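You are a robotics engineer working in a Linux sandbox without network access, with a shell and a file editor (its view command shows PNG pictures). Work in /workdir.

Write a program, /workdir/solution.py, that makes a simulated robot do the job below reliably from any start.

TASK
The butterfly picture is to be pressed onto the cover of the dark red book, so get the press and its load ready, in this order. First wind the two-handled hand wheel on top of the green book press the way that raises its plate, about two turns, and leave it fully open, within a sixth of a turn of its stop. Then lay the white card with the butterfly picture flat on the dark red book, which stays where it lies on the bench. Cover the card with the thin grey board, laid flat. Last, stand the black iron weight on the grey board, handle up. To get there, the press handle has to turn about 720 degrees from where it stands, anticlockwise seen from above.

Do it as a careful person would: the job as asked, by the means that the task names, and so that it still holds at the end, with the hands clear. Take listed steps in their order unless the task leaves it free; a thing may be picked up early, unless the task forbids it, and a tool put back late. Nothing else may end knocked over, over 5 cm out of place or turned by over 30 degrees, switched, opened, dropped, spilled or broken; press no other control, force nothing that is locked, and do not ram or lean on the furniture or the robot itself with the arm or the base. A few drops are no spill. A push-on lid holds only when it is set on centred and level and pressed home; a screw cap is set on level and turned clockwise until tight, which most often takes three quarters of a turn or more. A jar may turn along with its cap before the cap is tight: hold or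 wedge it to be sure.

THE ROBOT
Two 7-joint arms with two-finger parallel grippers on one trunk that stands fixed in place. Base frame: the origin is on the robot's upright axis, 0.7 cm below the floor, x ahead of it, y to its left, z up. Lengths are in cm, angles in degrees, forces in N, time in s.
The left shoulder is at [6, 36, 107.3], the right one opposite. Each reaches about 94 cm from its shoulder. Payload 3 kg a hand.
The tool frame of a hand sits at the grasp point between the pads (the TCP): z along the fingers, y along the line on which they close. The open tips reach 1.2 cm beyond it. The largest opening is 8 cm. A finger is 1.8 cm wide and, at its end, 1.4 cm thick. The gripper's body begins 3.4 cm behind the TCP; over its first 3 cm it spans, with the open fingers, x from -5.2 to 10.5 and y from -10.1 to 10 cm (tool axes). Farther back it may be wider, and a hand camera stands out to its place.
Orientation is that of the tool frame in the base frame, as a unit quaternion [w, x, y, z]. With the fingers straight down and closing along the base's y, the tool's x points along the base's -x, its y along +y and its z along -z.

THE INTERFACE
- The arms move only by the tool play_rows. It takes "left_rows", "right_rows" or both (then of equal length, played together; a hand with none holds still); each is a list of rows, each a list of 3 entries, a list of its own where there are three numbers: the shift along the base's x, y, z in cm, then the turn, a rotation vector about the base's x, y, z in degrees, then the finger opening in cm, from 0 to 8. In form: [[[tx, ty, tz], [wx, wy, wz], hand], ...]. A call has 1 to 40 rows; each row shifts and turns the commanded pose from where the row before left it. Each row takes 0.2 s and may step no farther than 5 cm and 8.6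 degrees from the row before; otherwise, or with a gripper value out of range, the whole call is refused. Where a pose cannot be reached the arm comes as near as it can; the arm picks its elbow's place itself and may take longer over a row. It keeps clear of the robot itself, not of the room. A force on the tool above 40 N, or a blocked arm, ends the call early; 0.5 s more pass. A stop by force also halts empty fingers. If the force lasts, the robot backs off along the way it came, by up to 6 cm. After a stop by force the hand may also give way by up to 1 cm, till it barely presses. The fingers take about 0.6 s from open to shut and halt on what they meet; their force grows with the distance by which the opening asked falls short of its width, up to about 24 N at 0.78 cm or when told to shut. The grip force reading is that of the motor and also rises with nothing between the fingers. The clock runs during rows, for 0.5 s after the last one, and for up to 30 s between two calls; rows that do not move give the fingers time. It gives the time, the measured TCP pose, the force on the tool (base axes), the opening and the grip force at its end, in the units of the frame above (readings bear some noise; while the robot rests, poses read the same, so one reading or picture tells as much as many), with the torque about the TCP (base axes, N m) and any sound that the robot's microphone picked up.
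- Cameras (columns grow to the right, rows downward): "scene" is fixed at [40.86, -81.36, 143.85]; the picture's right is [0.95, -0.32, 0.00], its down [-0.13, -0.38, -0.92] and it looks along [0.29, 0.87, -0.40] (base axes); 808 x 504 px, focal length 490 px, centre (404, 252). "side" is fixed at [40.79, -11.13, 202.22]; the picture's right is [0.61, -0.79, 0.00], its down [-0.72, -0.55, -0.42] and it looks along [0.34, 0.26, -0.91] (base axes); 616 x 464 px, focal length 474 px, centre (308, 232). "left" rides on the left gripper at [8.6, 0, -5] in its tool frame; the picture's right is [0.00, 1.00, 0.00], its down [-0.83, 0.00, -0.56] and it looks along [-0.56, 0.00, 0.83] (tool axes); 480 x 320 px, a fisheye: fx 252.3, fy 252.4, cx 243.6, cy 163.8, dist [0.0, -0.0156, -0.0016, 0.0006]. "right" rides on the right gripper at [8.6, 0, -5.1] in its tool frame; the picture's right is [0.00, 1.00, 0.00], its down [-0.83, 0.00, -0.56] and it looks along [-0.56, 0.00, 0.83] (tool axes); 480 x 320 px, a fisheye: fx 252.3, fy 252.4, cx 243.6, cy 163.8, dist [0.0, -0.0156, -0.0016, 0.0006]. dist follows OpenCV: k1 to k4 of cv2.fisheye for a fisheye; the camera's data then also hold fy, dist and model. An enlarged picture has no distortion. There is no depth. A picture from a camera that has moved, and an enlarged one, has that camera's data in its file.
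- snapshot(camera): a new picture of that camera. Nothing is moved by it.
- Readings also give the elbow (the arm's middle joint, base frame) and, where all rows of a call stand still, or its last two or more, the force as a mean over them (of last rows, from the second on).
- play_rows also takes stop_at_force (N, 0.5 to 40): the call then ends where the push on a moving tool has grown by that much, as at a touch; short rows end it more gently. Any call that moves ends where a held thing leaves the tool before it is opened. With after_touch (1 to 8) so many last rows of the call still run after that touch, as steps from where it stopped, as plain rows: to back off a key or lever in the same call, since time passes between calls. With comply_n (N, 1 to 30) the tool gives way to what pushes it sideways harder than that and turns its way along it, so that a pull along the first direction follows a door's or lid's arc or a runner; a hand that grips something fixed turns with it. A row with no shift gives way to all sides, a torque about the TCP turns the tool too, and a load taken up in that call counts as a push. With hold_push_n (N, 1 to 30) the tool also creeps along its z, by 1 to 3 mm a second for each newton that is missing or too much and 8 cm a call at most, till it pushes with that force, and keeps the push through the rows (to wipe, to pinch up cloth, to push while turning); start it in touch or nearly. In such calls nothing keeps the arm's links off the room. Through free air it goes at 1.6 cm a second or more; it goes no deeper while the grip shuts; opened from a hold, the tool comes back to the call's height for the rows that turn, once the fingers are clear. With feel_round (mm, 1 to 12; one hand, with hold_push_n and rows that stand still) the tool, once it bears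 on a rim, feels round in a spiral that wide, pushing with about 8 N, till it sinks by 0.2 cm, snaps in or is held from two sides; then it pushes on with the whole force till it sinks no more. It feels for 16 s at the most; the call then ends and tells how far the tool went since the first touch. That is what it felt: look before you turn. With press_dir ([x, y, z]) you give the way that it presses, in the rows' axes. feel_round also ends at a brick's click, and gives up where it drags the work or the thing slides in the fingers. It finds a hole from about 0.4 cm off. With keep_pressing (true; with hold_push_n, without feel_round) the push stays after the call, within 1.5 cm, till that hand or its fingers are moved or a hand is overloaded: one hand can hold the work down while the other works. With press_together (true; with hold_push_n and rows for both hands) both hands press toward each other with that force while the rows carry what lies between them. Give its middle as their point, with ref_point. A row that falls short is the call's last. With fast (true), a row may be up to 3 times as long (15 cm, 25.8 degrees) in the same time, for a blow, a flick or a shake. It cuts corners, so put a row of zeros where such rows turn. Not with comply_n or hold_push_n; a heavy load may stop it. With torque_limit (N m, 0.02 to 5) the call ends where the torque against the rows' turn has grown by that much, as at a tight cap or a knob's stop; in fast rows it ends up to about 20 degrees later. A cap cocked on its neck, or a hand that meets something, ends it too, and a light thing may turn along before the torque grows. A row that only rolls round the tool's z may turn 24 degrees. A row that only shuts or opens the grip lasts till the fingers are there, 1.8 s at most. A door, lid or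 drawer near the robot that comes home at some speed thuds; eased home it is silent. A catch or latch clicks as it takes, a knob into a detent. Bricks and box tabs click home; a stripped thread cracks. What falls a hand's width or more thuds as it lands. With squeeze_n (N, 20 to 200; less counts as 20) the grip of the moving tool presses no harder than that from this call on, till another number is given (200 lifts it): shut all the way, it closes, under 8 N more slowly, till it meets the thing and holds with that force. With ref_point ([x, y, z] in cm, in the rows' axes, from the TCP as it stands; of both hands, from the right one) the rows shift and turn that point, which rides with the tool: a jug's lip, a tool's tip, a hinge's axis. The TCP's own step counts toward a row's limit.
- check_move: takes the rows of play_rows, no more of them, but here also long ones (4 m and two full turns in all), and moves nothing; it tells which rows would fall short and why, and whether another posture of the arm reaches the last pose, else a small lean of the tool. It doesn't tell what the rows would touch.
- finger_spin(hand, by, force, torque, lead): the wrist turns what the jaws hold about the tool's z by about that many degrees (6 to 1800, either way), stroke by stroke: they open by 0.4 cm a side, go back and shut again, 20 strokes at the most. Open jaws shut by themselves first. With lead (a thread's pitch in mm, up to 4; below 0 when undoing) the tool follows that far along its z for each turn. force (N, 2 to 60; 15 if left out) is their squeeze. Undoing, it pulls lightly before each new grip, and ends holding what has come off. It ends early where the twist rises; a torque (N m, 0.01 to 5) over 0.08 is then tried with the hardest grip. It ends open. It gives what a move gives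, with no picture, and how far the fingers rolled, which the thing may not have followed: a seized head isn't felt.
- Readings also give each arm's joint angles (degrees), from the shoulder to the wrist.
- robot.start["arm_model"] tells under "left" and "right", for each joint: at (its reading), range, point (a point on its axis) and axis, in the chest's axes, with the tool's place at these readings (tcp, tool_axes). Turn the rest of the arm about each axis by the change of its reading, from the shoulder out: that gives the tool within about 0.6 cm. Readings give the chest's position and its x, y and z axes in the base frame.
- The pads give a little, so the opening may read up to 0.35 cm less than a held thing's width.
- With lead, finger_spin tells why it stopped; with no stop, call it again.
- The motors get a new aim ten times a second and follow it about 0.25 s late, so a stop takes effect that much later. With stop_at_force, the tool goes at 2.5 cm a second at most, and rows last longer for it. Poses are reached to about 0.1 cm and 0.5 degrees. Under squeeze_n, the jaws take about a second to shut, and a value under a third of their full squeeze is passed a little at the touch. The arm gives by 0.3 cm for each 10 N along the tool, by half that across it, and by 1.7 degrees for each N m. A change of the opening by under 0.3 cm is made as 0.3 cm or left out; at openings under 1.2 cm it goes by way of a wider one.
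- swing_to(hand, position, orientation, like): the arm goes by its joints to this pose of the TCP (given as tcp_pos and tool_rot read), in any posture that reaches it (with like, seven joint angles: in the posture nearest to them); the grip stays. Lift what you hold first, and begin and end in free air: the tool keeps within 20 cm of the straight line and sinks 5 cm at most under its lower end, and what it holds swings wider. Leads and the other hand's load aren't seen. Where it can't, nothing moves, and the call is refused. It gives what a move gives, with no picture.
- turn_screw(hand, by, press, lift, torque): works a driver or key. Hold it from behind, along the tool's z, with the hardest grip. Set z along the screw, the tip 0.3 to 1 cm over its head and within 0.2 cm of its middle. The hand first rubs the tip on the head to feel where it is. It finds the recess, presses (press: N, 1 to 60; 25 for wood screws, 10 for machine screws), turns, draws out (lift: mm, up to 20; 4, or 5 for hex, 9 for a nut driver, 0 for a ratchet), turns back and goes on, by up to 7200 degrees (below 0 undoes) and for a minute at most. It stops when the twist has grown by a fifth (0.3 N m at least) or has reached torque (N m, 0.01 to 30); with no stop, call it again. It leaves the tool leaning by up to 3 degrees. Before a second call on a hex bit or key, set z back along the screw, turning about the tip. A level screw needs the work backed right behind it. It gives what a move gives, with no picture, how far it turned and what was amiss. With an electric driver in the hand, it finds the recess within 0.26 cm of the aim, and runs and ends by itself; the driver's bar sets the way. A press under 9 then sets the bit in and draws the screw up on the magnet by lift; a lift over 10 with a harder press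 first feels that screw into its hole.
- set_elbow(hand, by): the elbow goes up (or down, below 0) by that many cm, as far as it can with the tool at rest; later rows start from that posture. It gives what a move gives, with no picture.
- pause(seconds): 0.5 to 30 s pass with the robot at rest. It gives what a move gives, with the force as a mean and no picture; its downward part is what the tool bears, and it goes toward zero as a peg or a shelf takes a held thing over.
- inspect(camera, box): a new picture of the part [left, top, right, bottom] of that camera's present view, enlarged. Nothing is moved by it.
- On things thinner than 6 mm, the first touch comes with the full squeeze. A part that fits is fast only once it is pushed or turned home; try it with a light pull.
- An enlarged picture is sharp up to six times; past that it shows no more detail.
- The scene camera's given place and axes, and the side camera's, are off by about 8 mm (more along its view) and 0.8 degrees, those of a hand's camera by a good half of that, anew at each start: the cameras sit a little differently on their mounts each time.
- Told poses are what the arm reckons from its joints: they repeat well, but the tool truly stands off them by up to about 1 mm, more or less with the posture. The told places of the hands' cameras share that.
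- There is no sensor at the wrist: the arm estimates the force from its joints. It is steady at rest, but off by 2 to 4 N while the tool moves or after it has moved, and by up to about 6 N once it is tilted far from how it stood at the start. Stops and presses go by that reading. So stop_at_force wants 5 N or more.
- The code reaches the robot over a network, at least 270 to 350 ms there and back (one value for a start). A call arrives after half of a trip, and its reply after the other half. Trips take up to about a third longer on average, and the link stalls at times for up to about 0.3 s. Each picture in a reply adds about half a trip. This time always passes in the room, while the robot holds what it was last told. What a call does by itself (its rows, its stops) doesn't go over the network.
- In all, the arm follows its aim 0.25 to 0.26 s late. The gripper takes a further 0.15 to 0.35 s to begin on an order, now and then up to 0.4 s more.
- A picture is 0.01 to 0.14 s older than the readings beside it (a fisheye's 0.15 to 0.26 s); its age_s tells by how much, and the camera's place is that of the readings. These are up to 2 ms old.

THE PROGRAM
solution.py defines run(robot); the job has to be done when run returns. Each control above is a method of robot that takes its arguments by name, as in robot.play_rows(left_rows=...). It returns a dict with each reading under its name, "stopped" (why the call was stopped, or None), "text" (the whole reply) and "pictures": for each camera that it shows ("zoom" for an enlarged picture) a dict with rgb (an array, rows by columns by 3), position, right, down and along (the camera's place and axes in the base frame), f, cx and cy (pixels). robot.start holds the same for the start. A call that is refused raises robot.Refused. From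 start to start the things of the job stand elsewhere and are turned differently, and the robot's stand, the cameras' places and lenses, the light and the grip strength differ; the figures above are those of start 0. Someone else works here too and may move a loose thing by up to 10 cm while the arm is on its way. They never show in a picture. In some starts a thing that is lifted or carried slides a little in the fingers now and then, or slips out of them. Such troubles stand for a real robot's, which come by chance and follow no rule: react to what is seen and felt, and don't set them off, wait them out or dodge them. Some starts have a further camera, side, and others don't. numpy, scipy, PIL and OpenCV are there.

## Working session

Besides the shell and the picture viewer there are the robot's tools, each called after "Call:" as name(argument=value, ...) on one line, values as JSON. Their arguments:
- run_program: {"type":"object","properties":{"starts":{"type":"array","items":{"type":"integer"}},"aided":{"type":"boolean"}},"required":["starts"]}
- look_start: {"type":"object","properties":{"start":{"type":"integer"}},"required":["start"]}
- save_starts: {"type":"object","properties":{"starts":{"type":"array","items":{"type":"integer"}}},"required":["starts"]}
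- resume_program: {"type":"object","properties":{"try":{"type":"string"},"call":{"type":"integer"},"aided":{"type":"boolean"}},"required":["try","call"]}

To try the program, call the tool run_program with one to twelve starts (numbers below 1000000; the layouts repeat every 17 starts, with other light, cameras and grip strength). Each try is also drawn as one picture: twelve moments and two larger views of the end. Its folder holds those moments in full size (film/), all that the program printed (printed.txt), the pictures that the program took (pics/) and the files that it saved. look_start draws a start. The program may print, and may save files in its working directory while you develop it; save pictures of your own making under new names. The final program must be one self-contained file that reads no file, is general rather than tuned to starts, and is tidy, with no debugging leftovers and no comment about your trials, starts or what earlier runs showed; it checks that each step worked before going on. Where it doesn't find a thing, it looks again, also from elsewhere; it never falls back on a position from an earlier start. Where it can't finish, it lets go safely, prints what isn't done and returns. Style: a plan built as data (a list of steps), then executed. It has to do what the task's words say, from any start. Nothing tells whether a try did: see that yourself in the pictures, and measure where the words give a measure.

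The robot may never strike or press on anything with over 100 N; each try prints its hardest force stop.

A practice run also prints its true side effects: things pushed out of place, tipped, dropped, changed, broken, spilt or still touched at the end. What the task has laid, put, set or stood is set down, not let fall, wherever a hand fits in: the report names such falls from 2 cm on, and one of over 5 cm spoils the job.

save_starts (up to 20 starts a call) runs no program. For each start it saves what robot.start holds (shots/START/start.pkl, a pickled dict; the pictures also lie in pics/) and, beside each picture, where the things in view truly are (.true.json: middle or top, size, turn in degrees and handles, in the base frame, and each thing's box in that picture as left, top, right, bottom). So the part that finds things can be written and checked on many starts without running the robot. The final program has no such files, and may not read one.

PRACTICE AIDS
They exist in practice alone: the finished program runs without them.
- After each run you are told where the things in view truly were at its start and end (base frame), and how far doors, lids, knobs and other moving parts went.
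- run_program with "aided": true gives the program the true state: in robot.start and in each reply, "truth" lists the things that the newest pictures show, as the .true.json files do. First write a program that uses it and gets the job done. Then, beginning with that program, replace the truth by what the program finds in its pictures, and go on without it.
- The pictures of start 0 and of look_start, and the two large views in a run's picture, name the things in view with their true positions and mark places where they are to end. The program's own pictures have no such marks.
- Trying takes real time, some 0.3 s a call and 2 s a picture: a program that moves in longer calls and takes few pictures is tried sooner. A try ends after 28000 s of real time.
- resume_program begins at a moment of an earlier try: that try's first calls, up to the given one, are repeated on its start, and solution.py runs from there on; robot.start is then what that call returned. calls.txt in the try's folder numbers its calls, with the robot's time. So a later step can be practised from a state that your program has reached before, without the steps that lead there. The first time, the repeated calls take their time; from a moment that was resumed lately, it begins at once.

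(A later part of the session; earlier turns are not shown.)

```bash
cd /workdir && cat src/c_move.py src/e_scene.py src/f_ways.py
```

```text
class Arm:
    """One arm of the robot, as last read."""

    def __init__(self, robot, name):
        start = robot.start
        self.robot, self.name, self.gap, self.loaded = robot, name, 8.0, False
        self.chain = Chain(start["arm_model"][name], np.array(start["chest position"]),
                           start["chest axes"])
        self.read(start)

    def read(self, reply):
        w, x, y, z = reply[f"{self.name}_tool_rot"]
        self.pose = Pose(np.array(reply[f"{self.name}_tcp_pos"], float),
                         Rotation.from_quat([x, y, z, w]).as_matrix(), self.gap)
        self.q = np.radians(reply[f"{self.name}_joint angles"])
        self.width = reply[f"{self.name}_width"]
        self.squeeze = reply[f"{self.name}_gripper_force"]
        self.force = np.array(reply.get(f"{self.name}_mean force",
                                        reply[f"{self.name}_wrist_force"]))

    def move(self, *poses, step=3.5, turn=6 * DEG, **options):
        """Play rows through the poses. True if a touch that was asked for ended them."""
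        path = [self.pose] + subdivide([self.pose, *poses], step, turn)
        rows = [[(b.p - a.p).tolist(), np.degrees(turn_between(a.R, b.R)).tolist(),
                 float(np.clip(b.gap, 0, 8))] for a, b in zip(path, path[1:])]
        for first in range(0, len(rows), 40):
            part = rows[first:first + 40]
            reply = self.robot.play_rows(**{f"{self.name}_rows": part}, **options)
            self.gap = part[-1][2]
            self.read(reply)
            if reply["stopped"]:
                if "as was asked" in reply["stopped"]:
                    return True
                raise Trouble(reply["stopped"])
        if np.linalg.norm(self.pose.p - poses[-1].p) > 1.5:
            raise Trouble(f"the {self.name} hand fell short of its aim")
        return False

    def creep(self, *poses):
        """Move slowly where nothing should be met."""
        if self.move(*poses, step=1.0, turn=3 * DEG, stop_at_force=14):
            raise Trouble(f"the {self.name} hand has met something")

    def lower(self, depth):
        """Sink slowly, by at most this much. True if the hand then bears on something."""
        goal = self.pose.shifted(-depth * UP)
        for _ in range(6):
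            if not self.move(goal, step=0.15, stop_at_force=7):
                break
            touch = self.pose
            self.move(touch.shifted(-BEAR * UP), step=0.15)
            if touch.p[2] - self.pose.p[2] < BEAR / 2:
                return True
        return False

    def unload(self):
        """Sink until what hangs from the hand rests on something, and a little farther."""
        for _ in range(35):
            rests = not self.burdened()
            self.move(self.pose.shifted(-BEAR * UP), step=0.15)
            if rests:
                return
        raise Trouble(f"the {self.name} hand's load finds no rest")

    def draw_back(self, gap):
        """Open the hand and draw it back along its fingers. Where it catches, open it wider."""
        for wider in (0.0, 1.5, 3.0, 4.5):
            self.set_gap(gap + wider)
            start = self.pose
            caught = self.move(start.shifted(-4 * start.R[:, 2]), step=0.25, stop_at_force=8)
            if not (caught or self.burdened()):
                return
            self.move(start, step=0.25)
            if self.burdened():
                self.unload()
        raise Trouble(f"the {self.name} hand is caught")

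    def burdened(self):
        return self.force[2] < -8

    def holds(self):
        """Whether something is between the pads, or hangs from them."""
        return self.width > 0.04 and self.squeeze > 5 or self.burdened()

    def set_gap(self, gap):
        self.gap = self.pose.gap = min(gap, 8.0)
        self.move(self.pose, self.pose, self.pose)

    def settle(self):
        """The force on the tool at rest."""
        self.read(self.robot.pause(seconds=0.5))
        return self.force

    def swing(self, q):
        """Go by the joints to a posture."""
        p, R, _, _ = self.chain.forward(q[None])
        x, y, z, w = Rotation.from_matrix(R[0]).as_quat().tolist()
        try:
            reply = self.robot.swing_to(hand=self.name, position=p[0].tolist(),
                                        orientation=[w, x, y, z], like=np.degrees(q).tolist())
        except self.robot.Refused as refusal:
            raise Trouble(f"no swing: {refusal}") from None
        self.read(reply)
        if reply["stopped"]:
            raise Trouble(reply["stopped"])


# ---------------------------------------------------------------- what stands where

# The room and the press as ranges along, across and above the press; "along" leads away
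# from the robot. The ranges of FURNITURE count from the bench's front edge instead.
FURNITURE = [((0, 55), (-150, 27), (-80, 0)), ((-6.0, 0), (-150, 14), (-20, -4.3)),
             ((-10, 0), (-150, -7), (-14, -9)), ((-200, 65), (28, 40), (-80, 150)),
             ((55, 65), (-200, 40), (-80, 150))]
PRESS = [((-12.5, 12.5), (-20.5, 20.5), (0, 3.5)), ((-12, 12), (-15.5, 15.5), (0, 12)),
         ((-3, 3), (-20, 20), (0, 25))]
LOOSE = ("book", "card", "board", "weight")
LEVELS = dict(zip(LOOSE, np.cumsum([0] + [SIZES[name][2] for name in LOOSE])))     # when stacked


class Scene:
    """Places of the things and errors of the hand cameras, kept in one Kalman filter."""
    SPREADS = {"left": [0.45] * 3 + [0.45 * DEG] * 3, "right": [0.45] * 3 + [0.45 * DEG] * 3,
               "shake": [0.05] * 3 + [0.08 * DEG] * 3,
               "height": [1.5], "press": [2.0, 2.0, 6 * DEG],
               "wheel": [0.7, 8 * DEG], **{name: [1.5, 1.5, 8 * DEG] for name in LOOSE}}

    def __init__(self):
        ends = np.cumsum([len(spread) for spread in self.SPREADS.values()])
        self.slot = {name: slice(end - len(spread), end)
                     for (name, spread), end in zip(self.SPREADS.items(), ends)}
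        self.mean = np.zeros(ends[-1])
        self.cov = np.diag(np.concatenate(list(self.SPREADS.values())) ** 2)
        self.mean[self.slot["height"]] = BENCH_HEIGHT
        self.mean[self.slot["wheel"]] = WHEEL_BAR, 0.0
        self.level = {}         # for each thing found so far, its foot above the bench
        self.clutter = []       # other things on the bench
        self.wood = {}          # the bench's colour in each camera

    def copy(self):
        twin = copy(self)
        twin.mean, twin.cov, twin.level = self.mean.copy(), self.cov.copy(), dict(self.level)
        return twin

    def value(self, name, mean=None):
        return (self.mean if mean is None else mean)[self.slot[name]]

    def box(self, name, mean=None):
        height = self.value("height", mean)[0]
        if name == "wheel":
            rise, yaw = self.value("wheel", mean)
            return Box(np.append(self.value("press", mean)[:2], height + rise), yaw, SIZES[name])
        x, y, yaw = self.value(name, mean)
        return Box(np.array([x, y, height + self.level[name]]), yaw, SIZES[name])

    @property
    def bench(self):
        """The frame at the bench's front edge, before the press."""
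        press = self.box("press")
        return Box(press.world([-BENCH_FRONT, 0, 0]), press.yaw, (0, 0, 0))

    def obstacles(self, *but):
        bench, press = self.bench, self.box("press")
        width = 2.5 if "wheel" in self.level else 15
        boxes = {"wheel": self.box("wheel").part((-15, 15), (-width, width), (-4, GRIP_TOP + 0.5))}
        if "book" in self.level:
            boxes["book"] = self.box("book")
        if "weight" in self.level:
            boxes["weight"] = self.box("weight").part((-5, 5), (-2.5, 2.5), (0, WEIGHT_BAR + 0.6))
        return ([bench.part(*ranges) for ranges in FURNITURE[("bench" in but):]]
                + [press.part(*ranges) for ranges in PRESS] + self.clutter
                + [box for name, box in boxes.items() if name not in but])

    def on_bench(self, *but):
        """The obstacles that stand on the bench itself."""
        return [box for box in self.obstacles(*but) if abs(box.foot[2] - self.bench.foot[2]) < 0.5]

    def allows(self, name, box):
        """Whether a thing can lie flat in this place: well on the book, or beside it."""
        if name not in LOOSE[1:] or "book" not in self.level:
            return True
        book = self.box("book")
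        return book.spans(box.foot) if self.level[name] else apart(box, [book]) > -0.6

    def reset(self, name, values, level=0.0):
        """Start afresh on a thing that is about at these values."""
        slot = self.slot[name]
        self.mean[slot], self.level[name] = values, level
        self.cov[slot, :] = self.cov[:, slot] = 0
        self.cov[slot, slot] = np.diag(np.square(self.SPREADS[name]))

    def expect(self, name, box, level):
        """The robot has moved a thing to about this place."""
        self.reset(name, [*box.foot[:2], box.yaw], level)

    def carry_along(self, before):
        """The book has been moved from this place, with all that lies on it."""
        book = self.box("book")
        for name in filter(self.level.get, LOOSE):
            box = self.box(name)
            foot, yaw = book.world(before.local(box.foot)), box.yaw + book.yaw - before.yaw
            self.expect(name, Box(foot, yaw, box.size), self.level[name])

    def turn_wheel(self, angle):
        slot = self.slot["wheel"]
        self.mean[slot] += [WHEEL_LEAD * angle / (2 * np.pi), angle]
        self.cov[slot, slot] += np.diag([0.01, 1.5 * DEG]) ** 2

    def touched(self, name, height):
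        """The finger tips have met a thing's top at this height."""
        column = self.cov[:, self.slot["height"].start].copy()
        gain = column / (column[self.slot["height"].start] + 0.12 ** 2)
        self.mean += gain * (height - self.box(name).top[2])
        self.cov -= np.outer(gain, column)


# ---------------------------------------------------------------- ways of the hand

STROKE = 31 * DEG           # the wheel's turn in one hold
SCOOP_PITCH = 30 * DEG      # a sheet is carried at this slant
SCOOP_DEPTH = 2.3           # how far the lower finger reaches under it
HOOK = 0.75                 # the pads shut this far below the middle of the weight's handle
INSET = 1.9                 # an overhanging sheet keeps its middle this far on the bench


def rolled(R, roll):
    """With roll -1, the same grip with the camera on the other side."""
    return R * [roll, roll, 1]


def hover(pose, back=20.0):
    """The pose from which the hand's camera sees what the fingers are to meet."""
    return pose.shifted(pose.R @ [1.5, 0.0, -back]).opened(8.0)


def on_tips(point, R, gap):
    """The pose in which the lowest edges of the fingers lie on either side of the point."""
    tips = finger_points(Pose(np.zeros(3), R, gap))
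    return Pose(point - tips[tips[:, 2] < tips[:, 2].min() + 0.01].mean(0), R, gap)


def glide(places):
    """A sheet's way through the places. Where it turns much, it circles to ease the friction."""
    way = [places[0]]
    for a, b in zip(places, places[1:]):
        shift, turn = b.foot - a.foot, b.yaw - a.yaw
        loops = max(0, int((abs(turn) / (2.5 * DEG) - np.linalg.norm(shift)) / 3 + 0.85))
        for t in np.linspace(0, 1, 8 * loops + int(np.linalg.norm(shift) / 2) + 2)[1:]:
            sway = 0.5 * np.sin(np.pi * t) ** 0.3 * heading(2 * np.pi * loops * t) * (loops > 0)
            way.append(replace(a, foot=a.foot + shift * t + sway, yaw=a.yaw + turn * t))
    return way


def riding(pose, box, places):
    """The poses of a hand that keeps its place on a box while that goes through the places."""
    return [Pose(place.world(box.local(pose.p)), turning(UP * (place.yaw - box.yaw)) @ pose.R, pose.gap)
            for place in places]


@dataclass
class Hold:
    """How a sheet is held: at which edge, where along it, and how the hand is turned."""
    quarter: int
    aside: float
    skew: float
    roll: int

    def pose(self, box, tilt, gap):
        """The hand under the near edge of a sheet that rests on its far edge at this tilt."""
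        yaw, length = box.yaw + self.quarter * np.pi / 2, box.size[self.quarter % 2]
        normal = slope(yaw, SCOOP_PITCH - np.pi / 2)
        z = turning(normal * self.skew) @ slope(yaw, SCOOP_PITCH)
        edge = (box.foot + heading(yaw) * length / 2 - slope(yaw, tilt) * length
                + heading(yaw + np.pi / 2) * self.aside)
        p = edge + normal * gap / 2 + slope(yaw, SCOOP_PITCH) * SCOOP_DEPTH - z * TIP
        return Pose(p, tool_axes(z, normal * self.roll), gap)

    def ahead(self, box):
        return heading(box.yaw + self.quarter * np.pi / 2)

    def pick(self, box):
        """Come under an overhanging sheet and tip it up between the fingers."""
        under = self.pose(box, 0, 7.0).shifted(-0.7 * UP)
        before = under.shifted(-3.5 * unit(under.R[:, 2] * [1, 1, 0]))
        return ([before.shifted(17 * UP).opened(8.0), before.shifted(6 * UP), before, under]
                + [self.pose(box, tilt * DEG, gap)
                   for tilt, gap in ((0, 7.0), (10, 4.5), (20, 2.0), (30, 1.3))])

    def put(self, box):
        """Set the far edge down, let the near edge sink, and draw the finger out."""
        way = [self.pose(box, SCOOP_PITCH, 0.0)]
        for tilt in np.arange(28, 0, -0.25):
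            pose = self.pose(box, tilt * DEG, min(8.0, 1.3 + (30 - tilt) * 0.35))
            if finger_points(pose)[:, 2].min() < box.foot[2] + 0.35:
                break
            way.append(pose)
        out = way[-1].shifted(-3.8 * self.ahead(box))
        return way[:1] + way[1:-1:16] + [way[-1], out, out.shifted(15 * UP)]


def carry_way(places, book, low, high):
    """A load's way through the places: low above its start until it nears the book, then high."""
    flat = [replace(a, foot=np.append((a.foot + (b.foot - a.foot) * t)[:2], places[0].foot[2]),
                    yaw=a.yaw + (b.yaw - a.yaw) * t)
            for a, b in zip(places, places[1:]) for t in np.linspace(0, 1, 11)]
    rise = max(0, ([apart(box, [book]) < 2.0 for box in flat] + [True]).index(True) - 1)
    high += max(0, places[-1].foot[2] - places[0].foot[2])
    return ([box.shifted(min(low, high) * UP) for box in flat[:rise + 1]]
            + [box.shifted(high * UP) for box in flat[rise:]])


def weight_grip(box, yaw, pitch, roll, gap):
    """The pose in which the pads shut just under the weight's handle, for it to hang on them.

    Yaw counts from the handle's direction.
    """
    bar, z = heading(box.yaw), slope(box.yaw + yaw, pitch)
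    R = tool_axes(z, roll * np.cross(z, bar))
    under = unit(z - bar * (z @ bar))
    ledge = R @ [np.clip(-9 * under @ R[:, 0], -0.9, 0.9), 0.0, TIP - PAD]
    return Pose(box.foot + UP * WEIGHT_BAR + HOOK * under - ledge, R, gap)


def weight_entry(grip):
    """The way into a grip on the weight's handle, with the fingers narrowing as they go."""
    return [hover(grip)] + [grip.shifted(-back * grip.R[:, 2]).opened(min(grip.gap + wider, 8.0))
                            for back, wider in ((5.0, 2.5), (1.0, 0.0), (0.0, 0.0))]


def wheel_grip(wheel, angle, yaw, pitch, gap):
    """The pose that holds the brass grip at this bearing from the wheel's axis."""
    return Pose(wheel.foot + heading(angle) * WHEEL_RADIUS + UP * (GRIP_TOP - 1.3),
                leaning(yaw, pitch), gap)
```

```bash
cd /workdir && cat src/e_sight.py
```

```text
# ---------------------------------------------------------------- sight

# By how much a thing's lightness, warmth and redness differ from those of the bench's wood.
COLOURS = {
    "press": ((-9, -0.45), (-9, -0.2), (-9, 0.03)),
    "wheel": ((-2.0, 0.7), (0.28, 9), (-9, -0.12)),
    "book": ((-9, 0.5), (-0.6, 9), (0.33, 9)),
    "card": ((-2.0, 9), (-9, -0.25), (-0.25, 0.4)),
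    "board": ((-3.0, 0.75), (-0.85, -0.22), (-0.15, 0.4)),
    "weight": ((-9, -0.1), (-0.9, -0.1), (-0.25, 0.42)),
    "pot": ((-9, -0.5), (-0.9, -0.1), (-0.25, 0.42)),
    "endpaper": ((0.45, 9), (-0.7, -0.1), (-0.25, 0.2)),
}
# What sets a solid thing off most from its surroundings.
MARKS = {"press": (-0.5, -1.2, 0), "weight": (-0.6, -1.0, 0), "wheel": (0, 1, 0), "book": (0, 0, 1)}
TRUST = {"press": 0.1, "weight": 0.08, "book": 0.3}     # bevels and shadows blur their outlines
LABEL = ((-6.8, 6.8), (-5.4, 5.4))      # where the book's pale label may be
HANDLE = [(-3.4, 0, 3.4), (-3.4, 0, WEIGHT_BAR), (3.4, 0, WEIGHT_BAR), (3.4, 0, 3.4)]
PROFILE = np.arange(-48.0, 49.0)        # pixels across an edge, from the inside out


def tints(rgb):
    """Lightness, warmth and redness, on a logarithmic scale."""
    return np.log(rgb + 4) @ np.array([[1 / 3] * 3, [1, 0, -1], [1, -2, 1]], np.float32).T


def likeness(name, tint):
    """From 0 to 1, how well tints suit a thing."""
    low, high = np.array(COLOURS[name], np.float32).T
    return np.clip(0.5 + np.minimum(tint - low, high - tint).min(-1) / 0.1, 0, 1)


def sample(image, pixels):
    flat = pixels.reshape(len(pixels), -1, 2).astype(np.float32)
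    values = cv2.remap(image, flat, None, cv2.INTER_LINEAR)
    return values.reshape(pixels.shape[:-1] + image.shape[2:])


def contour(name, box, eye):
    """Points on a thing's outline as the eye sees it, and the outline's anticlockwise direction.

    Both are in the thing's frame.
    """
    eye, rows = box.local(eye), []
    if name == "wheel":
        for grip in np.outer([-1, 1], [WHEEL_RADIUS, 0, 0]):
            left = unit(np.cross(UP, grip - eye))
            rows += [(grip + UP * height + side * 1.18 * left, -side * UP)
                     for side in (-1, 1) for height in np.linspace(3.3, 5.7, 5)]
            rows += [(grip + UP * GRIP_TOP + x * left, left) for x in (-0.2, 0, 0.2)]
        return np.array(rows).transpose(1, 0, 2)
    for quarter in (2,) if name == "press" else range(4):
        out, along = heading(np.array([quarter, quarter + 1]) * np.pi / 2)
        depth, length = box.size[quarter % 2] / 2, box.size[1 - quarter % 2] / 2
        facing = eye @ out > depth
        if not (name == "book" and eye @ out > depth + 0.05 * eye[2]):      # spine or pages
            rows += [(out * depth + along * length * t + UP * box.size[2] * (not facing), along)
                     for t in np.linspace(-0.87, 0.87, 12)]
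    return np.array(rows).transpose(1, 0, 2)


class View:
    """A picture from a hand's fisheye camera."""

    def __init__(self, scene, arm, picture):
        self.scene, self.camera, self.lens = scene, arm.name, picture
        self.eye = np.array(picture["position"], float)
        self.axes = np.array([picture[key] for key in ("right", "down", "along")], float)
        self.rgb = cv2.GaussianBlur(picture["rgb"].astype(np.float32), (0, 0), 0.7)
        self.free = self.free_pixels(arm.pose.opened(arm.width))
        self.wood = scene.wood.setdefault(self.camera, self.wood_tint())

    def free_pixels(self, pose):
        """1 where the picture shows the room, 0 on the fingers and beyond the lens's circle."""
        free, lens = np.zeros(self.rgb.shape[:2], np.float32), self.lens
        cv2.circle(free, (int(lens["cx"]), int(lens["cy"])), int(lens["f"]), 1, -1)
        for side in (-1, 1):
            shape = [(x, side * (pose.gap / 2 + y), z) for x in (-1.1, 1.1)
                     for y, z in ((0, TIP), (FINGER, TIP), (0, -1.5), (4.0, -4.0), (0.5, -4.0))]
            hull = cv2.convexHull(self.pixels(pose.p + np.array(shape) @ pose.R.T).astype(np.int32))
            cv2.fillConvexPoly(free, hull, 0)
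            cv2.polylines(free, [hull], True, 0, 30)
        return free

    def wood_tint(self):
        """The usual tint of what is warmer than most of the picture."""
        seen = tints(self.rgb[self.free > 0])
        light, warm, red = (seen - np.median(seen, axis=0)).T
        plain = (abs(light) < 0.6) & (abs(red) < 0.35)
        return np.median(seen[plain & (warm >= min(0.2, warm[plain].max()))], axis=0)

    def pixels(self, points, mean=None):
        """Where points appear, given the camera's errors."""
        lens, error = self.lens, self.scene.value(self.camera, mean) + self.scene.value("shake", mean)
        d = ((points - self.eye) @ self.axes.T - error[:3]) @ turning(error[3:])
        r = np.hypot(d[..., :1], d[..., 1:2]) + 1e-9
        angle = np.minimum(np.arctan2(r, d[..., 2:]), 1.6)
        angle = angle * np.polyval([*lens["dist"][::-1], 1], angle ** 2)
        return d[..., :2] / r * angle * [lens["f"], lens["fy"]] + [lens["cx"], lens["cy"]]

    def tint(self, points):
        return tints(sample(self.rgb, self.pixels(points))) - self.wood

    def shows(self, points, covers=()):
        shown = sample(self.free, self.pixels(points)) > 0.99
        for box in covers:
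            shown[shown] = ~box.hides(points[shown], self.eye)
        return shown

    def edges(self, name, points, directions, mean, reach):
        """Where the thing ends near each point: the pixel, the edge's normal, whether found."""
        def ahead(values, by):
            return np.roll(values, -by, axis=1)

        at = self.pixels(points, mean)
        along = self.pixels(points + 0.3 * directions, mean) - at
        normal = unit(along @ [[0, 1], [-1, 0]])
        strip = (at[:, None, None] + PROFILE[:, None, None] * normal[:, None, None]
                 + np.linspace(-1, 1, 5)[:, None] * along[:, None, None])
        rgb, free = sample(self.rgb, strip).mean(2), sample(self.free, strip).min(2) > 0.99
        tint, rise = tints(rgb) - self.wood, np.linalg.norm(ahead(rgb, 1) - ahead(rgb, -1), axis=2)
        limit = reach * self.lens["f"] / np.linalg.norm(points - self.eye, axis=1, keepdims=True)
        good = ((rise >= ahead(rise, -1)) & (rise > ahead(rise, 1)) & ahead(free, -3)
                & ahead(free, 3) & (np.abs(PROFILE) < np.minimum(limit + 1.2, 44)))
        if name in MARKS:       # the strongest step down in its mark
            inner, outer = (ahead(tint @ MARKS[name], by) for by in (-3, 3))
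            good &= (inner > 0.25) & (inner - outer > 0.17)
            best = (rise * (inner - outer) * good).argmax(1)
        else:                   # the first step out of a sheet's colour
            good &= ahead(likeness(name, tint), -3) > 0.5
            good &= np.linalg.norm(ahead(tint, 2) - ahead(tint, -2), axis=2) > 0.14
            best = good.argmax(1)
        a, b, c = (rise[np.arange(len(at)), best + k] for k in (-1, 0, 1))
        offset = PROFILE[best] + np.clip((c - a) / (4 * b - 2 * a - 2 * c + 1e-3), -0.5, 0.5)
        return at + offset[:, None] * normal, normal, good.any(1)


class Sight(View):
    """Finds the things in a picture and tells the scene where they are."""
    CELL = 0.5

    def observe(self, subject):
        """Look for the subject and for what lies well in view; gives the names of those seen."""
        scene, seen = self.scene, set()
        scene.reset("shake", 0.0)
        for name in ("press", "wheel", "book", "weight", "board", "card"):
            handy = name in LOOSE and (name not in scene.level or self.overlooks(scene.box(name)))
            if name == "card" and scene.level.get("card") and scene.level.get("board"):
                if handy and "board" in seen:
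                    self.check_cover()
            elif (name == subject or handy) and self.spot(name):
                seen.add(name)
            if "press" not in scene.level:
                break
        return seen

    def overlooks(self, box, steepness=0.6):
        """Whether the camera looks down on a box steeply enough to know it for sure."""
        return unit(self.eye - box.top)[2] > steepness

    def note_clutter(self):
        """Record the other things on the bench that the hands and loads should keep off."""
        scene = self.scene
        for name, least in (("pot", 0.45), ("endpaper", 0.75)):
            for _, box in self.search(name, 0.0, least):
                known = [scene.box(other) for other in ("press",) + LOOSE if other in scene.level]
                if "weight" in scene.level and clearance(box.foot, known + scene.clutter) > 2:
                    scene.clutter.append(box)

    def board_lightness(self):
        return np.percentile(self.tint(self.scene.box("board").face())[..., 0], 85)

    def check_cover(self):
        """Place the covered card by what shows of it, or fails to show, beside the board."""
        def fit(place):
            stray = np.linalg.norm(place.face() - board.face(), axis=-1).mean()
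            return evidence[place.spans(points)].sum() - 3 * stray

        scene = self.scene
        book, card, board = map(scene.box, LOOSE[:3])
        points = board.world(lattice(np.arange(-13, 13, 0.25), np.arange(-11, 11, 0.25)))
        covers = self.covers("card", LEVELS["card"]) + [book.part(*LABEL, (0, LEVELS["weight"]))]
        points = points[book.spans(points, 0.2) & self.shows(points, covers)]
        if not (len(points) and self.overlooks(board, 0.85) and self.eye[2] > board.top[2] + 18):
            return
        tint = self.tint(points)
        white = likeness("card", tint) * (tint[:, 0] > self.board_lightness() + 0.15)
        evidence = white - likeness("book", tint)
        steps = np.arange(-4, 4.1, 0.4)
        best = max((Box(board.world([x, y, 0]), board.yaw + turn * DEG, card.size)
                    for x, y, turn in product(steps, steps, range(-9, 10, 3))), key=fit)
        if fit(best) > fit(replace(card, yaw=board.yaw + wrap(card.yaw - board.yaw, np.pi))) + 40:
            scene.expect("card", best, LEVELS["card"])

    def covers(self, name, level):
        """What may hide a thing at this level, or be mistaken for it."""
        scene, margin = self.scene, 0.3 if name in LOOSE else 3.0
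        if "press" not in scene.level:
            return []
        boxes = [scene.box("press").part(*ranges) for ranges in PRESS[(name == "press"):]]
        for other in set(LOOSE) & set(scene.level) - {name}:
            box = scene.box(other)
            if scene.level[other] > level or box.size[2] > level + 1:
                boxes.append(replace(box, size=np.add(box.size, [margin, margin, 0])))
        return boxes + [box for box in scene.clutter if box.size[2] > 1]

    def guesses(self, name):
        """Where a thing may be: values, level, leeway, and the share of its outline to be found."""
        scene = self.scene
        old = scene.box(name) if name in scene.level else None
        leeway, share = (1.3, 0.2) if name in LOOSE else (3.0, 0.6)
        if old:
            for reach in (0.35, leeway):
                yield scene.value(name).copy(), scene.level[name], reach, share
            shown = self.shows(old.outline(), self.covers(name, scene.level[name]))
            if name == "press" or shown.mean() < 0.6:
                return
        if name == "wheel":
            yield self.wheel_guess(), 0.0, leeway, 0.6
            return
        levels = {0.0, LEVELS.get(name, 0.0) * ("book" in scene.level)}
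        found = [(*match, level) for level in levels for match in self.search(name, level, 0.35)]
        for _, box, level in sorted(found, key=lambda match: -match[0]):
            if self.overlooks(box) or name == "press":
                yaw = old.yaw + wrap(box.yaw - old.yaw, np.pi) if old else box.yaw
                yield [*box.foot[:2], yaw], level, leeway, 0.7 if name == "weight" else 0.6

    def wheel_guess(self):
        """The wheel's rise, and the bearing at which most brass lies on its two grips."""
        wheel = self.scene.box("wheel")
        yaws = wheel.yaw + np.arange(-90, 90) * DEG
        radii = WHEEL_RADIUS + np.arange(-2.0, 2.1, 0.5)[:, None]
        grips = (wheel.foot + np.outer(np.arange(GRIP_TOP), UP)[:, None]
                 + np.concatenate([radii, -radii]) * heading(yaws[:, None, None]))
        brass = likeness("wheel", self.tint(grips)).sum((1, 2))
        return self.scene.value("wheel")[0], yaws[brass.argmax()]

    def evidence(self, name, points, level):
        """From -1 to 1, whether the picture shows the thing at the points; 0 where it can't."""
        tint = self.tint(points)
        if name == "weight" and self.scene.level.get("board"):      # there only darkness tells
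            on_board = self.scene.box("board").hides(3 * points - 2 * self.eye, self.eye)
            tint[on_board, 0] -= self.board_lightness() - 0.3
        return (2 * likeness(name, tint) - 1) * self.shows(points, self.covers(name, level))

    def search(self, name, level, least):
        """The best matches of a thing's shape in a view from above, each as score and box."""
        scene, size = self.scene, np.array(SIZES[name])
        if name == "press":
            frame, ranges = Box(UP * scene.value("height"), 0.0, size), ((20, 120), (-90, 110))
        else:
            frame, ranges = scene.bench, ((0, 55), (-95, 27))
        height = size[2] if name == "book" else min(size[2], 3.0) / 2
        points = frame.world(lattice(*(np.arange(*r, self.CELL) for r in ranges), level + height))
        evidence = self.evidence(name, points, level)
        if np.sum(evidence > 0) * self.CELL ** 2 < 0.2 * size[0] * size[1]:
            return []
        count = int(np.hypot(*size[:2] / 2 + 2) / self.CELL)
        cells = lattice(*[np.arange(-count, count + 1) * self.CELL] * 2)
        yaws, scores = np.arange(-90, 90, 5) * DEG, []
        for yaw in yaws:
            local = Box(np.zeros(3), yaw, size).local(cells)
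            outside = (np.abs(local) - size / 2)[..., :2].max(-1)
            rim = (outside > 0) & (outside < 2) & ((local[..., 0] < 0) | (name != "press"))
            kernel = 0.6 * (outside < 0) / np.sum(outside < 0) - 0.4 * rim / rim.sum()
            scores.append(cv2.filter2D(evidence, -1, kernel, borderType=cv2.BORDER_CONSTANT))
        best, turn = np.max(scores, axis=0), frame.yaw + yaws[np.argmax(scores, axis=0)]
        if level:
            best *= scene.box("book").spans(points)
        found = []
        while best.max() > least and len(found) < 3:
            peak = np.unravel_index(best.argmax(), best.shape)
            found.append((best[peak], Box(points[peak] - UP * height, turn[peak], SIZES[name])))
            best[np.linalg.norm(points - points[peak], axis=-1) < size[1] / 2] = 0
        return found

    def spot(self, name):
        """Find a thing by its edges, where it was or else anywhere. True if it is seen."""
        scene = self.scene
        for values, level, leeway, share in self.guesses(name):
            trial = scene.copy()
            trial.reset(name, values, level)
            misses = self.trace(trial, name, leeway, share)
            if misses:
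                moved = scene.level.get(name) != level or absorb(scene, misses)[2] > 30
                mean, cov, _ = absorb(trial if moved else scene, misses, TRUST.get(name, 1.0))
                before = scene.box(name) if name in scene.level else None
                scene.mean, scene.cov, scene.level[name] = mean, cov, level
                if name == "book" and moved and before:
                    scene.carry_along(before)
                return True
        return False

    def trace(self, scene, name, leeway, share):
        """Fit a thing's outline to the edges. Gives their misses as a function of the state."""
        def misses(state):
            off = self.pixels(scene.box(name, state).world(local), state) - pixel
            return (np.sum(off * normal, axis=1) * scale / np.hypot(0.15, 0.9 * scale))[found]

        mean, covers = scene.mean, self.covers(name, scene.level[name])
        for reach in [r for r in (3.0, 2.0, 1.3, 0.7, 0.35, 0.15) if r <= leeway]:
            box = scene.box(name, mean)
            local, directions = contour(name, box, self.eye)
            points = box.world(local)
            scale = np.linalg.norm(points - self.eye, axis=1) / self.lens["f"]
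            shown = self.shows(points, covers)
            pixel, normal, found = self.edges(name, points, directions @ box.axes, mean, reach)
            found &= shown
            if found.mean() < share / 2:
                return None
            mean = absorb(scene, misses, state=mean, robust=True)[0]
        # Over the floor, in deep shade and at a shaded foot, an edge need not show.
        due = found | (shown & (scene.bench.local(points)[:, 0] > 0) & (self.tint(points)[:, 0] > -1.5)
                       & ((local[:, 2] > 0) | (name != "weight")))
        lengthwise = np.abs(directions[:, 0]) > 0.5
        fits = found.mean() >= share and all(found[sides].sum() >= 0.6 * due[sides].sum() - 1
                                             for sides in (lengthwise, ~lengthwise))
        box = scene.box(name, mean)
        return misses if fits and scene.allows(name, box) and self.has_face(name, box, covers) else None

    def has_face(self, name, box, covers):
        """Whether the top of a box looks like the thing; of the sheets, the card has a picture."""
        tint = self.tint(box.face())[self.shows(box.face(), covers)]
        if name == "wheel" or len(tint) < 50:
            return name in MARKS
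        patterned = np.ptp(np.percentile(tint[:, 1], [10, 90])) > 0.28
        return likeness(name, tint).mean() > 0.4 and (name in MARKS or patterned == (name == "card"))


def fit_weight(scene, sights, near):
    """Foot and axes of a weight that may lie anyhow near a point, from its silhouettes."""
    def placed(values):
        axes = Rotation.from_euler("ZYX", values[2:]).as_matrix().T
        middle = near + np.append(values[:2], 0)
        floor = book.foot[2] + LEVELS["weight"] * book.spans(middle)
        foot = middle - axes[2] * size[2] / 2
        return np.append(foot[:2], floor - (shape @ axes)[:, 2].min()), axes

    def misfit(values):
        foot, axes = placed(values)
        points, total = foot + shape @ axes, 0.0
        for sight, evidence in zip(sights, maps):
            rays = points - sight.eye
            shadow = sight.eye + rays * (near - sight.eye)[2] / rays[:, 2:]
            cells = np.round((shadow - plane[0, 0])[:, 1::-1] / cell * 16).astype(np.int32)
            mask = np.zeros(evidence.shape, np.uint8)
            cv2.fillConvexPoly(mask, cv2.convexHull(cells[:8]), 1, shift=4)
            cv2.polylines(mask, [cells[8:]], False, 1, int(1 / cell), shift=4)
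            total -= evidence[mask > 0].sum()
        return total

    book, size, cell = scene.box("book"), SIZES["weight"], 0.25
    shape = np.concatenate([np.array(list(product((-0.5, 0.5), (-0.5, 0.5), (0, 1)))) * size, HANDLE])
    plane = near + lattice(*[np.arange(-22, 22, cell)] * 2)
    maps = [sight.evidence("weight", plane, LEVELS["weight"]) for sight in sights]
    limits = np.outer([10, 10, 180 * DEG, 70 * DEG, 90 * DEG], [-1, 1])
    best = differential_evolution(misfit, limits, strategy="rand1bin", maxiter=200, popsize=12,
                                  recombination=0.9, polish=False, seed=0)
    if -best.fun * cell ** 2 < 0.5 * size[0] * size[1] * len(sights):
        raise Lost("the weight is not to be seen")
    return placed(best.x)


def absorb(scene, misses, trust=1.0, state=None, robust=False):
    """The scene's mean and covariance after a measurement, and how unlikely that change was."""
    state = scene.mean if state is None else state
    for _ in range(2):
        miss = misses(state)
        slopes = np.array([misses(state + step) - miss for step in 1e-4 * np.eye(len(state))]).T / 1e-4
        miss, weight = miss + slopes @ (scene.mean - state), np.full(len(miss), trust)
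        for _ in range(8 if robust else 1):
            spread = slopes @ scene.cov @ slopes.T + np.diag(1 / weight)
            pull = -slopes.T @ np.linalg.solve(spread, miss)
            weight = 1 / (1 + (2 * (miss + slopes @ scene.cov @ pull)) ** 2)
        state = scene.mean + scene.cov @ pull
    shared = slopes @ scene.cov
    return state, scene.cov - shared.T @ np.linalg.solve(spread, shared), pull @ scene.cov @ pull
```

```bash
cd /workdir && cat src/g_robot.py; cat dev/build.py dev/cover.py dev/seeall.py dev/show.sh dev/all.sh
```

```text
# ---------------------------------------------------------------- choosing, going and looking

SPARE = 0.18                # room that a choice leaves for what a closer look may show
STEEP_LOOKS = ((90, 1), (75, 1), (75, -1), (60, -1), (45, -1))     # the hand's pitch and roll
LEVEL_LOOKS = ((45, 1), (32, 1), (58, 1), (20, 1))


@dataclass
class Choice:
    """An option that an arm can carry out, and the posture in which it begins."""
    score: float
    arm: Arm
    option: tuple
    first: Pose
    posture: np.ndarray
    swing: bool


class Worker:
    """Both arms, with what they know of the scene."""

    def __init__(self, robot):
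        self.robot, self.scene, self.seen = robot, Scene(), set()
        self.arms = [Arm(robot, "left"), Arm(robot, "right")]
        self.rest = {arm: self.rest_posture(arm) for arm in self.arms}
        self.active = None
        self.doubts = set()

    @staticmethod
    def rest_pose(arm):
        return Pose(arm.chain.shoulder + [30.0, -6.0, 24.0], leaning(0.0, 90 * DEG), 8.0)

    def rest_posture(self, arm):
        return arm.chain.solve(self.rest_pose(arm), arm.q[None], 30)[0][0]

    def other(self, arm):
        return self.arms[1 - self.arms.index(arm)]

    def straight(self, arm, pose, other):
        """The posture in which the hand arrives if it goes straight to the pose, if it can."""
        way, boxes = [arm.pose, pose], self.scene.obstacles()
        if hand_room(subdivide(way), boxes) < min(4.0, hand_room([arm.pose], boxes) - 0.1):
            return np.empty((0, 7))
        ease, q = arm.chain.follow(way, arm.q[None], boxes, other)
        return q[ease > 0.25]

    def rate(self, arm, poses, boxes):
        """How well the arm can run through the poses: score, first posture, need of a swing."""
        if not all(arm.chain.may_reach(pose) for pose in poses):
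            return -np.inf, None, False
        other = self.other(arm).chain.bulk(self.rest[self.other(arm)])
        direct = self.straight(arm, poses[0], other)
        q = np.concatenate([direct, arm.chain.postures(poses[0])])
        if not len(q):
            return -np.inf, None, False
        effort = 0.1 + 0.05 * np.abs(q - arm.q).max(1)
        effort[:len(direct)] = 0
        ease, _ = arm.chain.follow(poses, q, boxes, other)
        score = np.where(ease > 0, np.minimum(ease / 0.6, 1) - effort, -np.inf)
        return score.max(), q[score.argmax()], score.argmax() >= len(direct)

    def choose(self, options, build, arms=None, but=()):
        """The best of the (cost, *option) tuples; build turns an option into stretches of poses."""
        best, boxes, rated = None, self.scene.obstacles(*but), 0
        for cost, *option in sorted(options, key=lambda entry: entry[0]):
            if best and best.score > 0.8 - cost - 0.004 * rated:
                break
            poses = [pose for stretch in build(*option) or () for pose in stretch]
            for arm in (arms or self.arms) if poses else ():
                score, posture, swing = self.rate(arm, poses, boxes)
                score -= cost + 0.05 * (arm is not self.active)
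                rated += best is not None
                if score > (best.score if best else -np.inf):
                    best = Choice(score, arm, option, poses[0], posture, swing)
        return best

    def swing(self, arm, posture):
        other = self.other(arm)
        for q in arm.chain.route(arm.q, posture, self.scene.obstacles(), other.chain.bulk(other.q)):
            arm.swing(q)

    def park(self, arm):
        other, pose = self.other(arm), self.rest_pose(arm)
        if np.abs(arm.q - self.rest[arm]).max() < 15 * DEG:
            return
        q = self.straight(arm, pose, other.chain.bulk(other.q))
        if len(q) and np.abs(q - self.rest[arm]).max() < 15 * DEG:
            arm.move(pose)
        else:
            self.swing(arm, self.rest[arm])

    def go(self, choice):
        """Bring the chosen arm to its first pose, and the other one out of its way."""
        if choice is None:
            raise Trouble("neither arm can get there")
        self.active = self.other(choice.arm)
        self.park(self.active)
        self.active = choice.arm
        if choice.swing:
            self.swing(choice.arm, choice.posture)
        choice.arm.move(choice.first)
        return choice.arm

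    def look(self, arm, name):
        sight = Sight(self.scene, arm, self.robot.snapshot(camera=arm.name)["pictures"][arm.name])
        self.seen = sight.observe(name)
        return sight

    def look_at(self, name, point, back, side, arms=None):
        """Look for a thing at a point, from this far back, with the hand turned by about side."""
        def build(yaw, pitch, roll):
            pose = hover(Pose(point, rolled(leaning(yaw, pitch), roll), 8.0), back)
            return hand_room([pose], boxes) > 5 and [[pose]]

        boxes, yaw = self.scene.obstacles(), self.scene.bench.yaw + side
        tilts = LEVEL_LOOKS if name == "wheel" else STEEP_LOOKS
        options = [(0.008 * abs(pitch - tilts[0][0]) + 0.005 * abs(turn) + 0.1 * (roll < 0),
                    yaw + turn * DEG, pitch * DEG, roll)
                   for turn in (0, -25, 25, -50, 50) for pitch, roll in tilts]
        return self.look(self.go(self.choose(options, build, arms)), name)

    def locate(self, name):
        """Make sure where a thing is, looking from elsewhere if need be. True if it is seen."""
        def search(points, back):
            for point, side in zip(points, cycle([0, 40 * DEG, -40 * DEG])):
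                if name not in self.seen:
                    with suppress(Trouble):
                        self.look_at(name, point, back, side)

        if name in self.scene.level or name == "wheel":
            search([self.scene.box(name).top] * 3, 25)
        if name not in self.seen and name in LOOSE:
            self.scene.level.pop(name, None)
            search([self.scene.bench.world([12, y, 0]) for y in (-35, -10, -60, -10, -60, -35)], 36)
        return name in self.seen

    def find(self, name):
        if not self.locate(name):
            raise Lost(f"the {name} is not to be seen")
        return self.scene.box(name)

    def confirm(self, arm, name, stage):
        """Look whether a thing is still in its place. A view that fails twice is passed over."""
        before = self.scene.box(name)
        self.look(arm, name)
        now = self.scene.box(name)
        if name not in self.seen and (name, stage) not in self.doubts:
            self.doubts.add((name, stage))
            raise Trouble(f"the {name} is not seen where it was")
        self.doubts.discard((name, stage))
        if np.linalg.norm(now.foot - before.foot) > 1.0 or abs(now.yaw - before.yaw) > 8 * DEG:
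            raise Trouble(f"the {name} has moved")
        self.seen = set()

    def approach(self, name, choice, build, looks):
        """Look from the first poses of a choice, and fit the rest to where the thing is now."""
        arm, stretches = self.go(choice), None
        for stage in range(looks):
            if stretches:
                arm.move(stretches[0][stage], step=2.5)
            self.confirm(arm, name, stage)
            stretches = build(*choice.option, spare=0.0)
            if not stretches:
                raise Trouble(f"the way to the {name} is no longer free")
        return arm, stretches

    def let_go(self):
        """Set down what the working hand holds, open it and draw it back. True if it is free."""
        arm = self.active
        if arm is None:
            return True
        with suppress(Trouble):
            arm.settle()
            if arm.burdened():
                arm.unload()
            elif arm.loaded and arm.holds():
                arm.lower(9.0)
        arm.loaded = False
        if hand_room([arm.pose], self.scene.obstacles()) < 5:
            try:
                arm.draw_back(max(arm.gap, 4.4))
            except Trouble:
                return False
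            with suppress(Trouble):
                arm.creep(arm.pose.shifted(12 * UP))
        with suppress(Trouble):
            arm.set_gap(8.0)
        return True
import sys,glob
mode=sys.argv[1] if len(sys.argv)>1 else 'final'
def text(mode):
    s=''.join(open(f).read() for f in sorted(glob.glob('/workdir/src/*.py')))
    if mode in('truth','watch'):
        a="        fits = found.mean() >= share"; assert a in s
        s=s.replace(a,"        self.note(name, box, points, shown, due, found, pixel, mean)\n"+a)+"\nSight.note=lambda *a:None\n"
    if mode in('truth','watch'): s+='\n'+open('/workdir/dev/watch.py').read()
    if mode=='truth': s+='\n'+open('/workdir/dev/truthscene.py').read()
    if 'nowheel' in sys.argv: s+='\nJob.press_is_open=lambda s:True\n'
    return s
if __name__=='__main__': open('/workdir/solution.py','w').write(text(mode))
import sys,glob,os,types; runs=sys.argv[1:]; sys.argv=['x']
from build import text
src=text('final'); a='        if fit(best) > '; assert a in src
src=src.replace(a,'        GAIN.append((fit(best)-fit(replace(card, yaw=board.yaw + wrap(card.yaw - board.yaw, np.pi))),np.linalg.norm(self.eye-board.top),unit(self.eye-board.top)[2],np.linalg.norm(best.foot-card.foot),i))\n'+a)
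exec(src); from looks import load
np.set_printoptions(precision=1,suppress=True,linewidth=220)
for run in runs:
    GAIN=[]; sc=Scene()
    for i,l in enumerate(load(run)):
        if i>=2 and not(l['state'][2].get('board') and l['state'][2].get('card')): continue
        sc.mean,sc.cov,sc.level=l['state']; v=Sight(sc,types.SimpleNamespace(name=l['name'],pose=Pose(l['pose'][0],l['pose'][1],8),width=l['pose'][2]),l['pic']); v.observe(l['subject'])
    G=np.array(GAIN); print(run,len(G),*[g for g in G if g[0]>float(os.environ.get("T",12))],flush=True)
import sys; B=sys.argv[1:]
from see import *
import io,contextlib,re
runs=B or ['012_start0']+['015_start%d'%i for i in (1,2,7,8,9,13)]
for run in runs:
    f=io.StringIO()
    with contextlib.redirect_stdout(f): sc,P,E,_=replay(run)
    lines=f.getvalue().split('\n')
    miss=['%s:%s'%(l.split()[0],m) for l in lines for m in re.findall(r'\(((?:CAR|BOA|WEI|WHE)[^)]*)\)',l) if not re.search(r' (\d+)/(\d+)',m) or int(re.search(r'/(\d+)',m)[1])>20]
    print(run,'z',lines[7].split()[3] if len(lines)>8 else '',lines[-2].split()[3],'clutter',*['%d(%.0f %.0f)'%(b.size[2],*P.local(b.foot)[:2]) for b in sc.clutter]); print('   miss',*miss)
    o=[]
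    for n in('press','wheel')+LOOSE:
        e=np.array([x[:1]+x[2:] for x in E if x[1]==n and (x[0]>=7 or run.isdigit())])
        if len(e): d=np.hypot(e[:,1],e[:,2]); k=d.argmax(); o.append('%s %.2f/%.2f@%d y%.1f'%(n[:3],np.median(d),d.max(),e[k,0],abs(e[:,4]).max())+('!%s'%e[e[:,5]>30,0].astype(int) if (e[:,5]>30).any() else ''))
    print('  ',' | '.join(o))
for n in LOOSE:
    for ok in(1,0):
        a=np.array([f[2:] for f in FACE if f[0]==n and f[1]==ok])
        if len(a): print(n,ok,len(a),np.percentile(a,[0,5,50,95,100],axis=0).T.round(2).tolist())
#!/bin/bash
# compact log: show.sh rundir
grep -v -e 'choose look_at' $1/log.txt | awk '/ look /{l=$0; next} {if(l!=""&&ENVIRON["L"]!="")print l; l=""; print}' | sed -E "s/; the commanded pose is now the measured one//; s/ c[0-9]+\]/]/; s/'//g" | cut -c1-${W:-200}
#!/bin/bash
cd /workdir/dev; export OMP_NUM_THREADS=1
timeout 560 python fake.py $1 0 1 2 3 4 5 6 7 8 > /tmp/a.txt 2>&1 &
timeout 560 python fake.py $1 9 10 11 12 13 14 15 16 > /tmp/b.txt 2>&1; wait; cut -c1-250 /tmp/a.txt /tmp/b.txt
```

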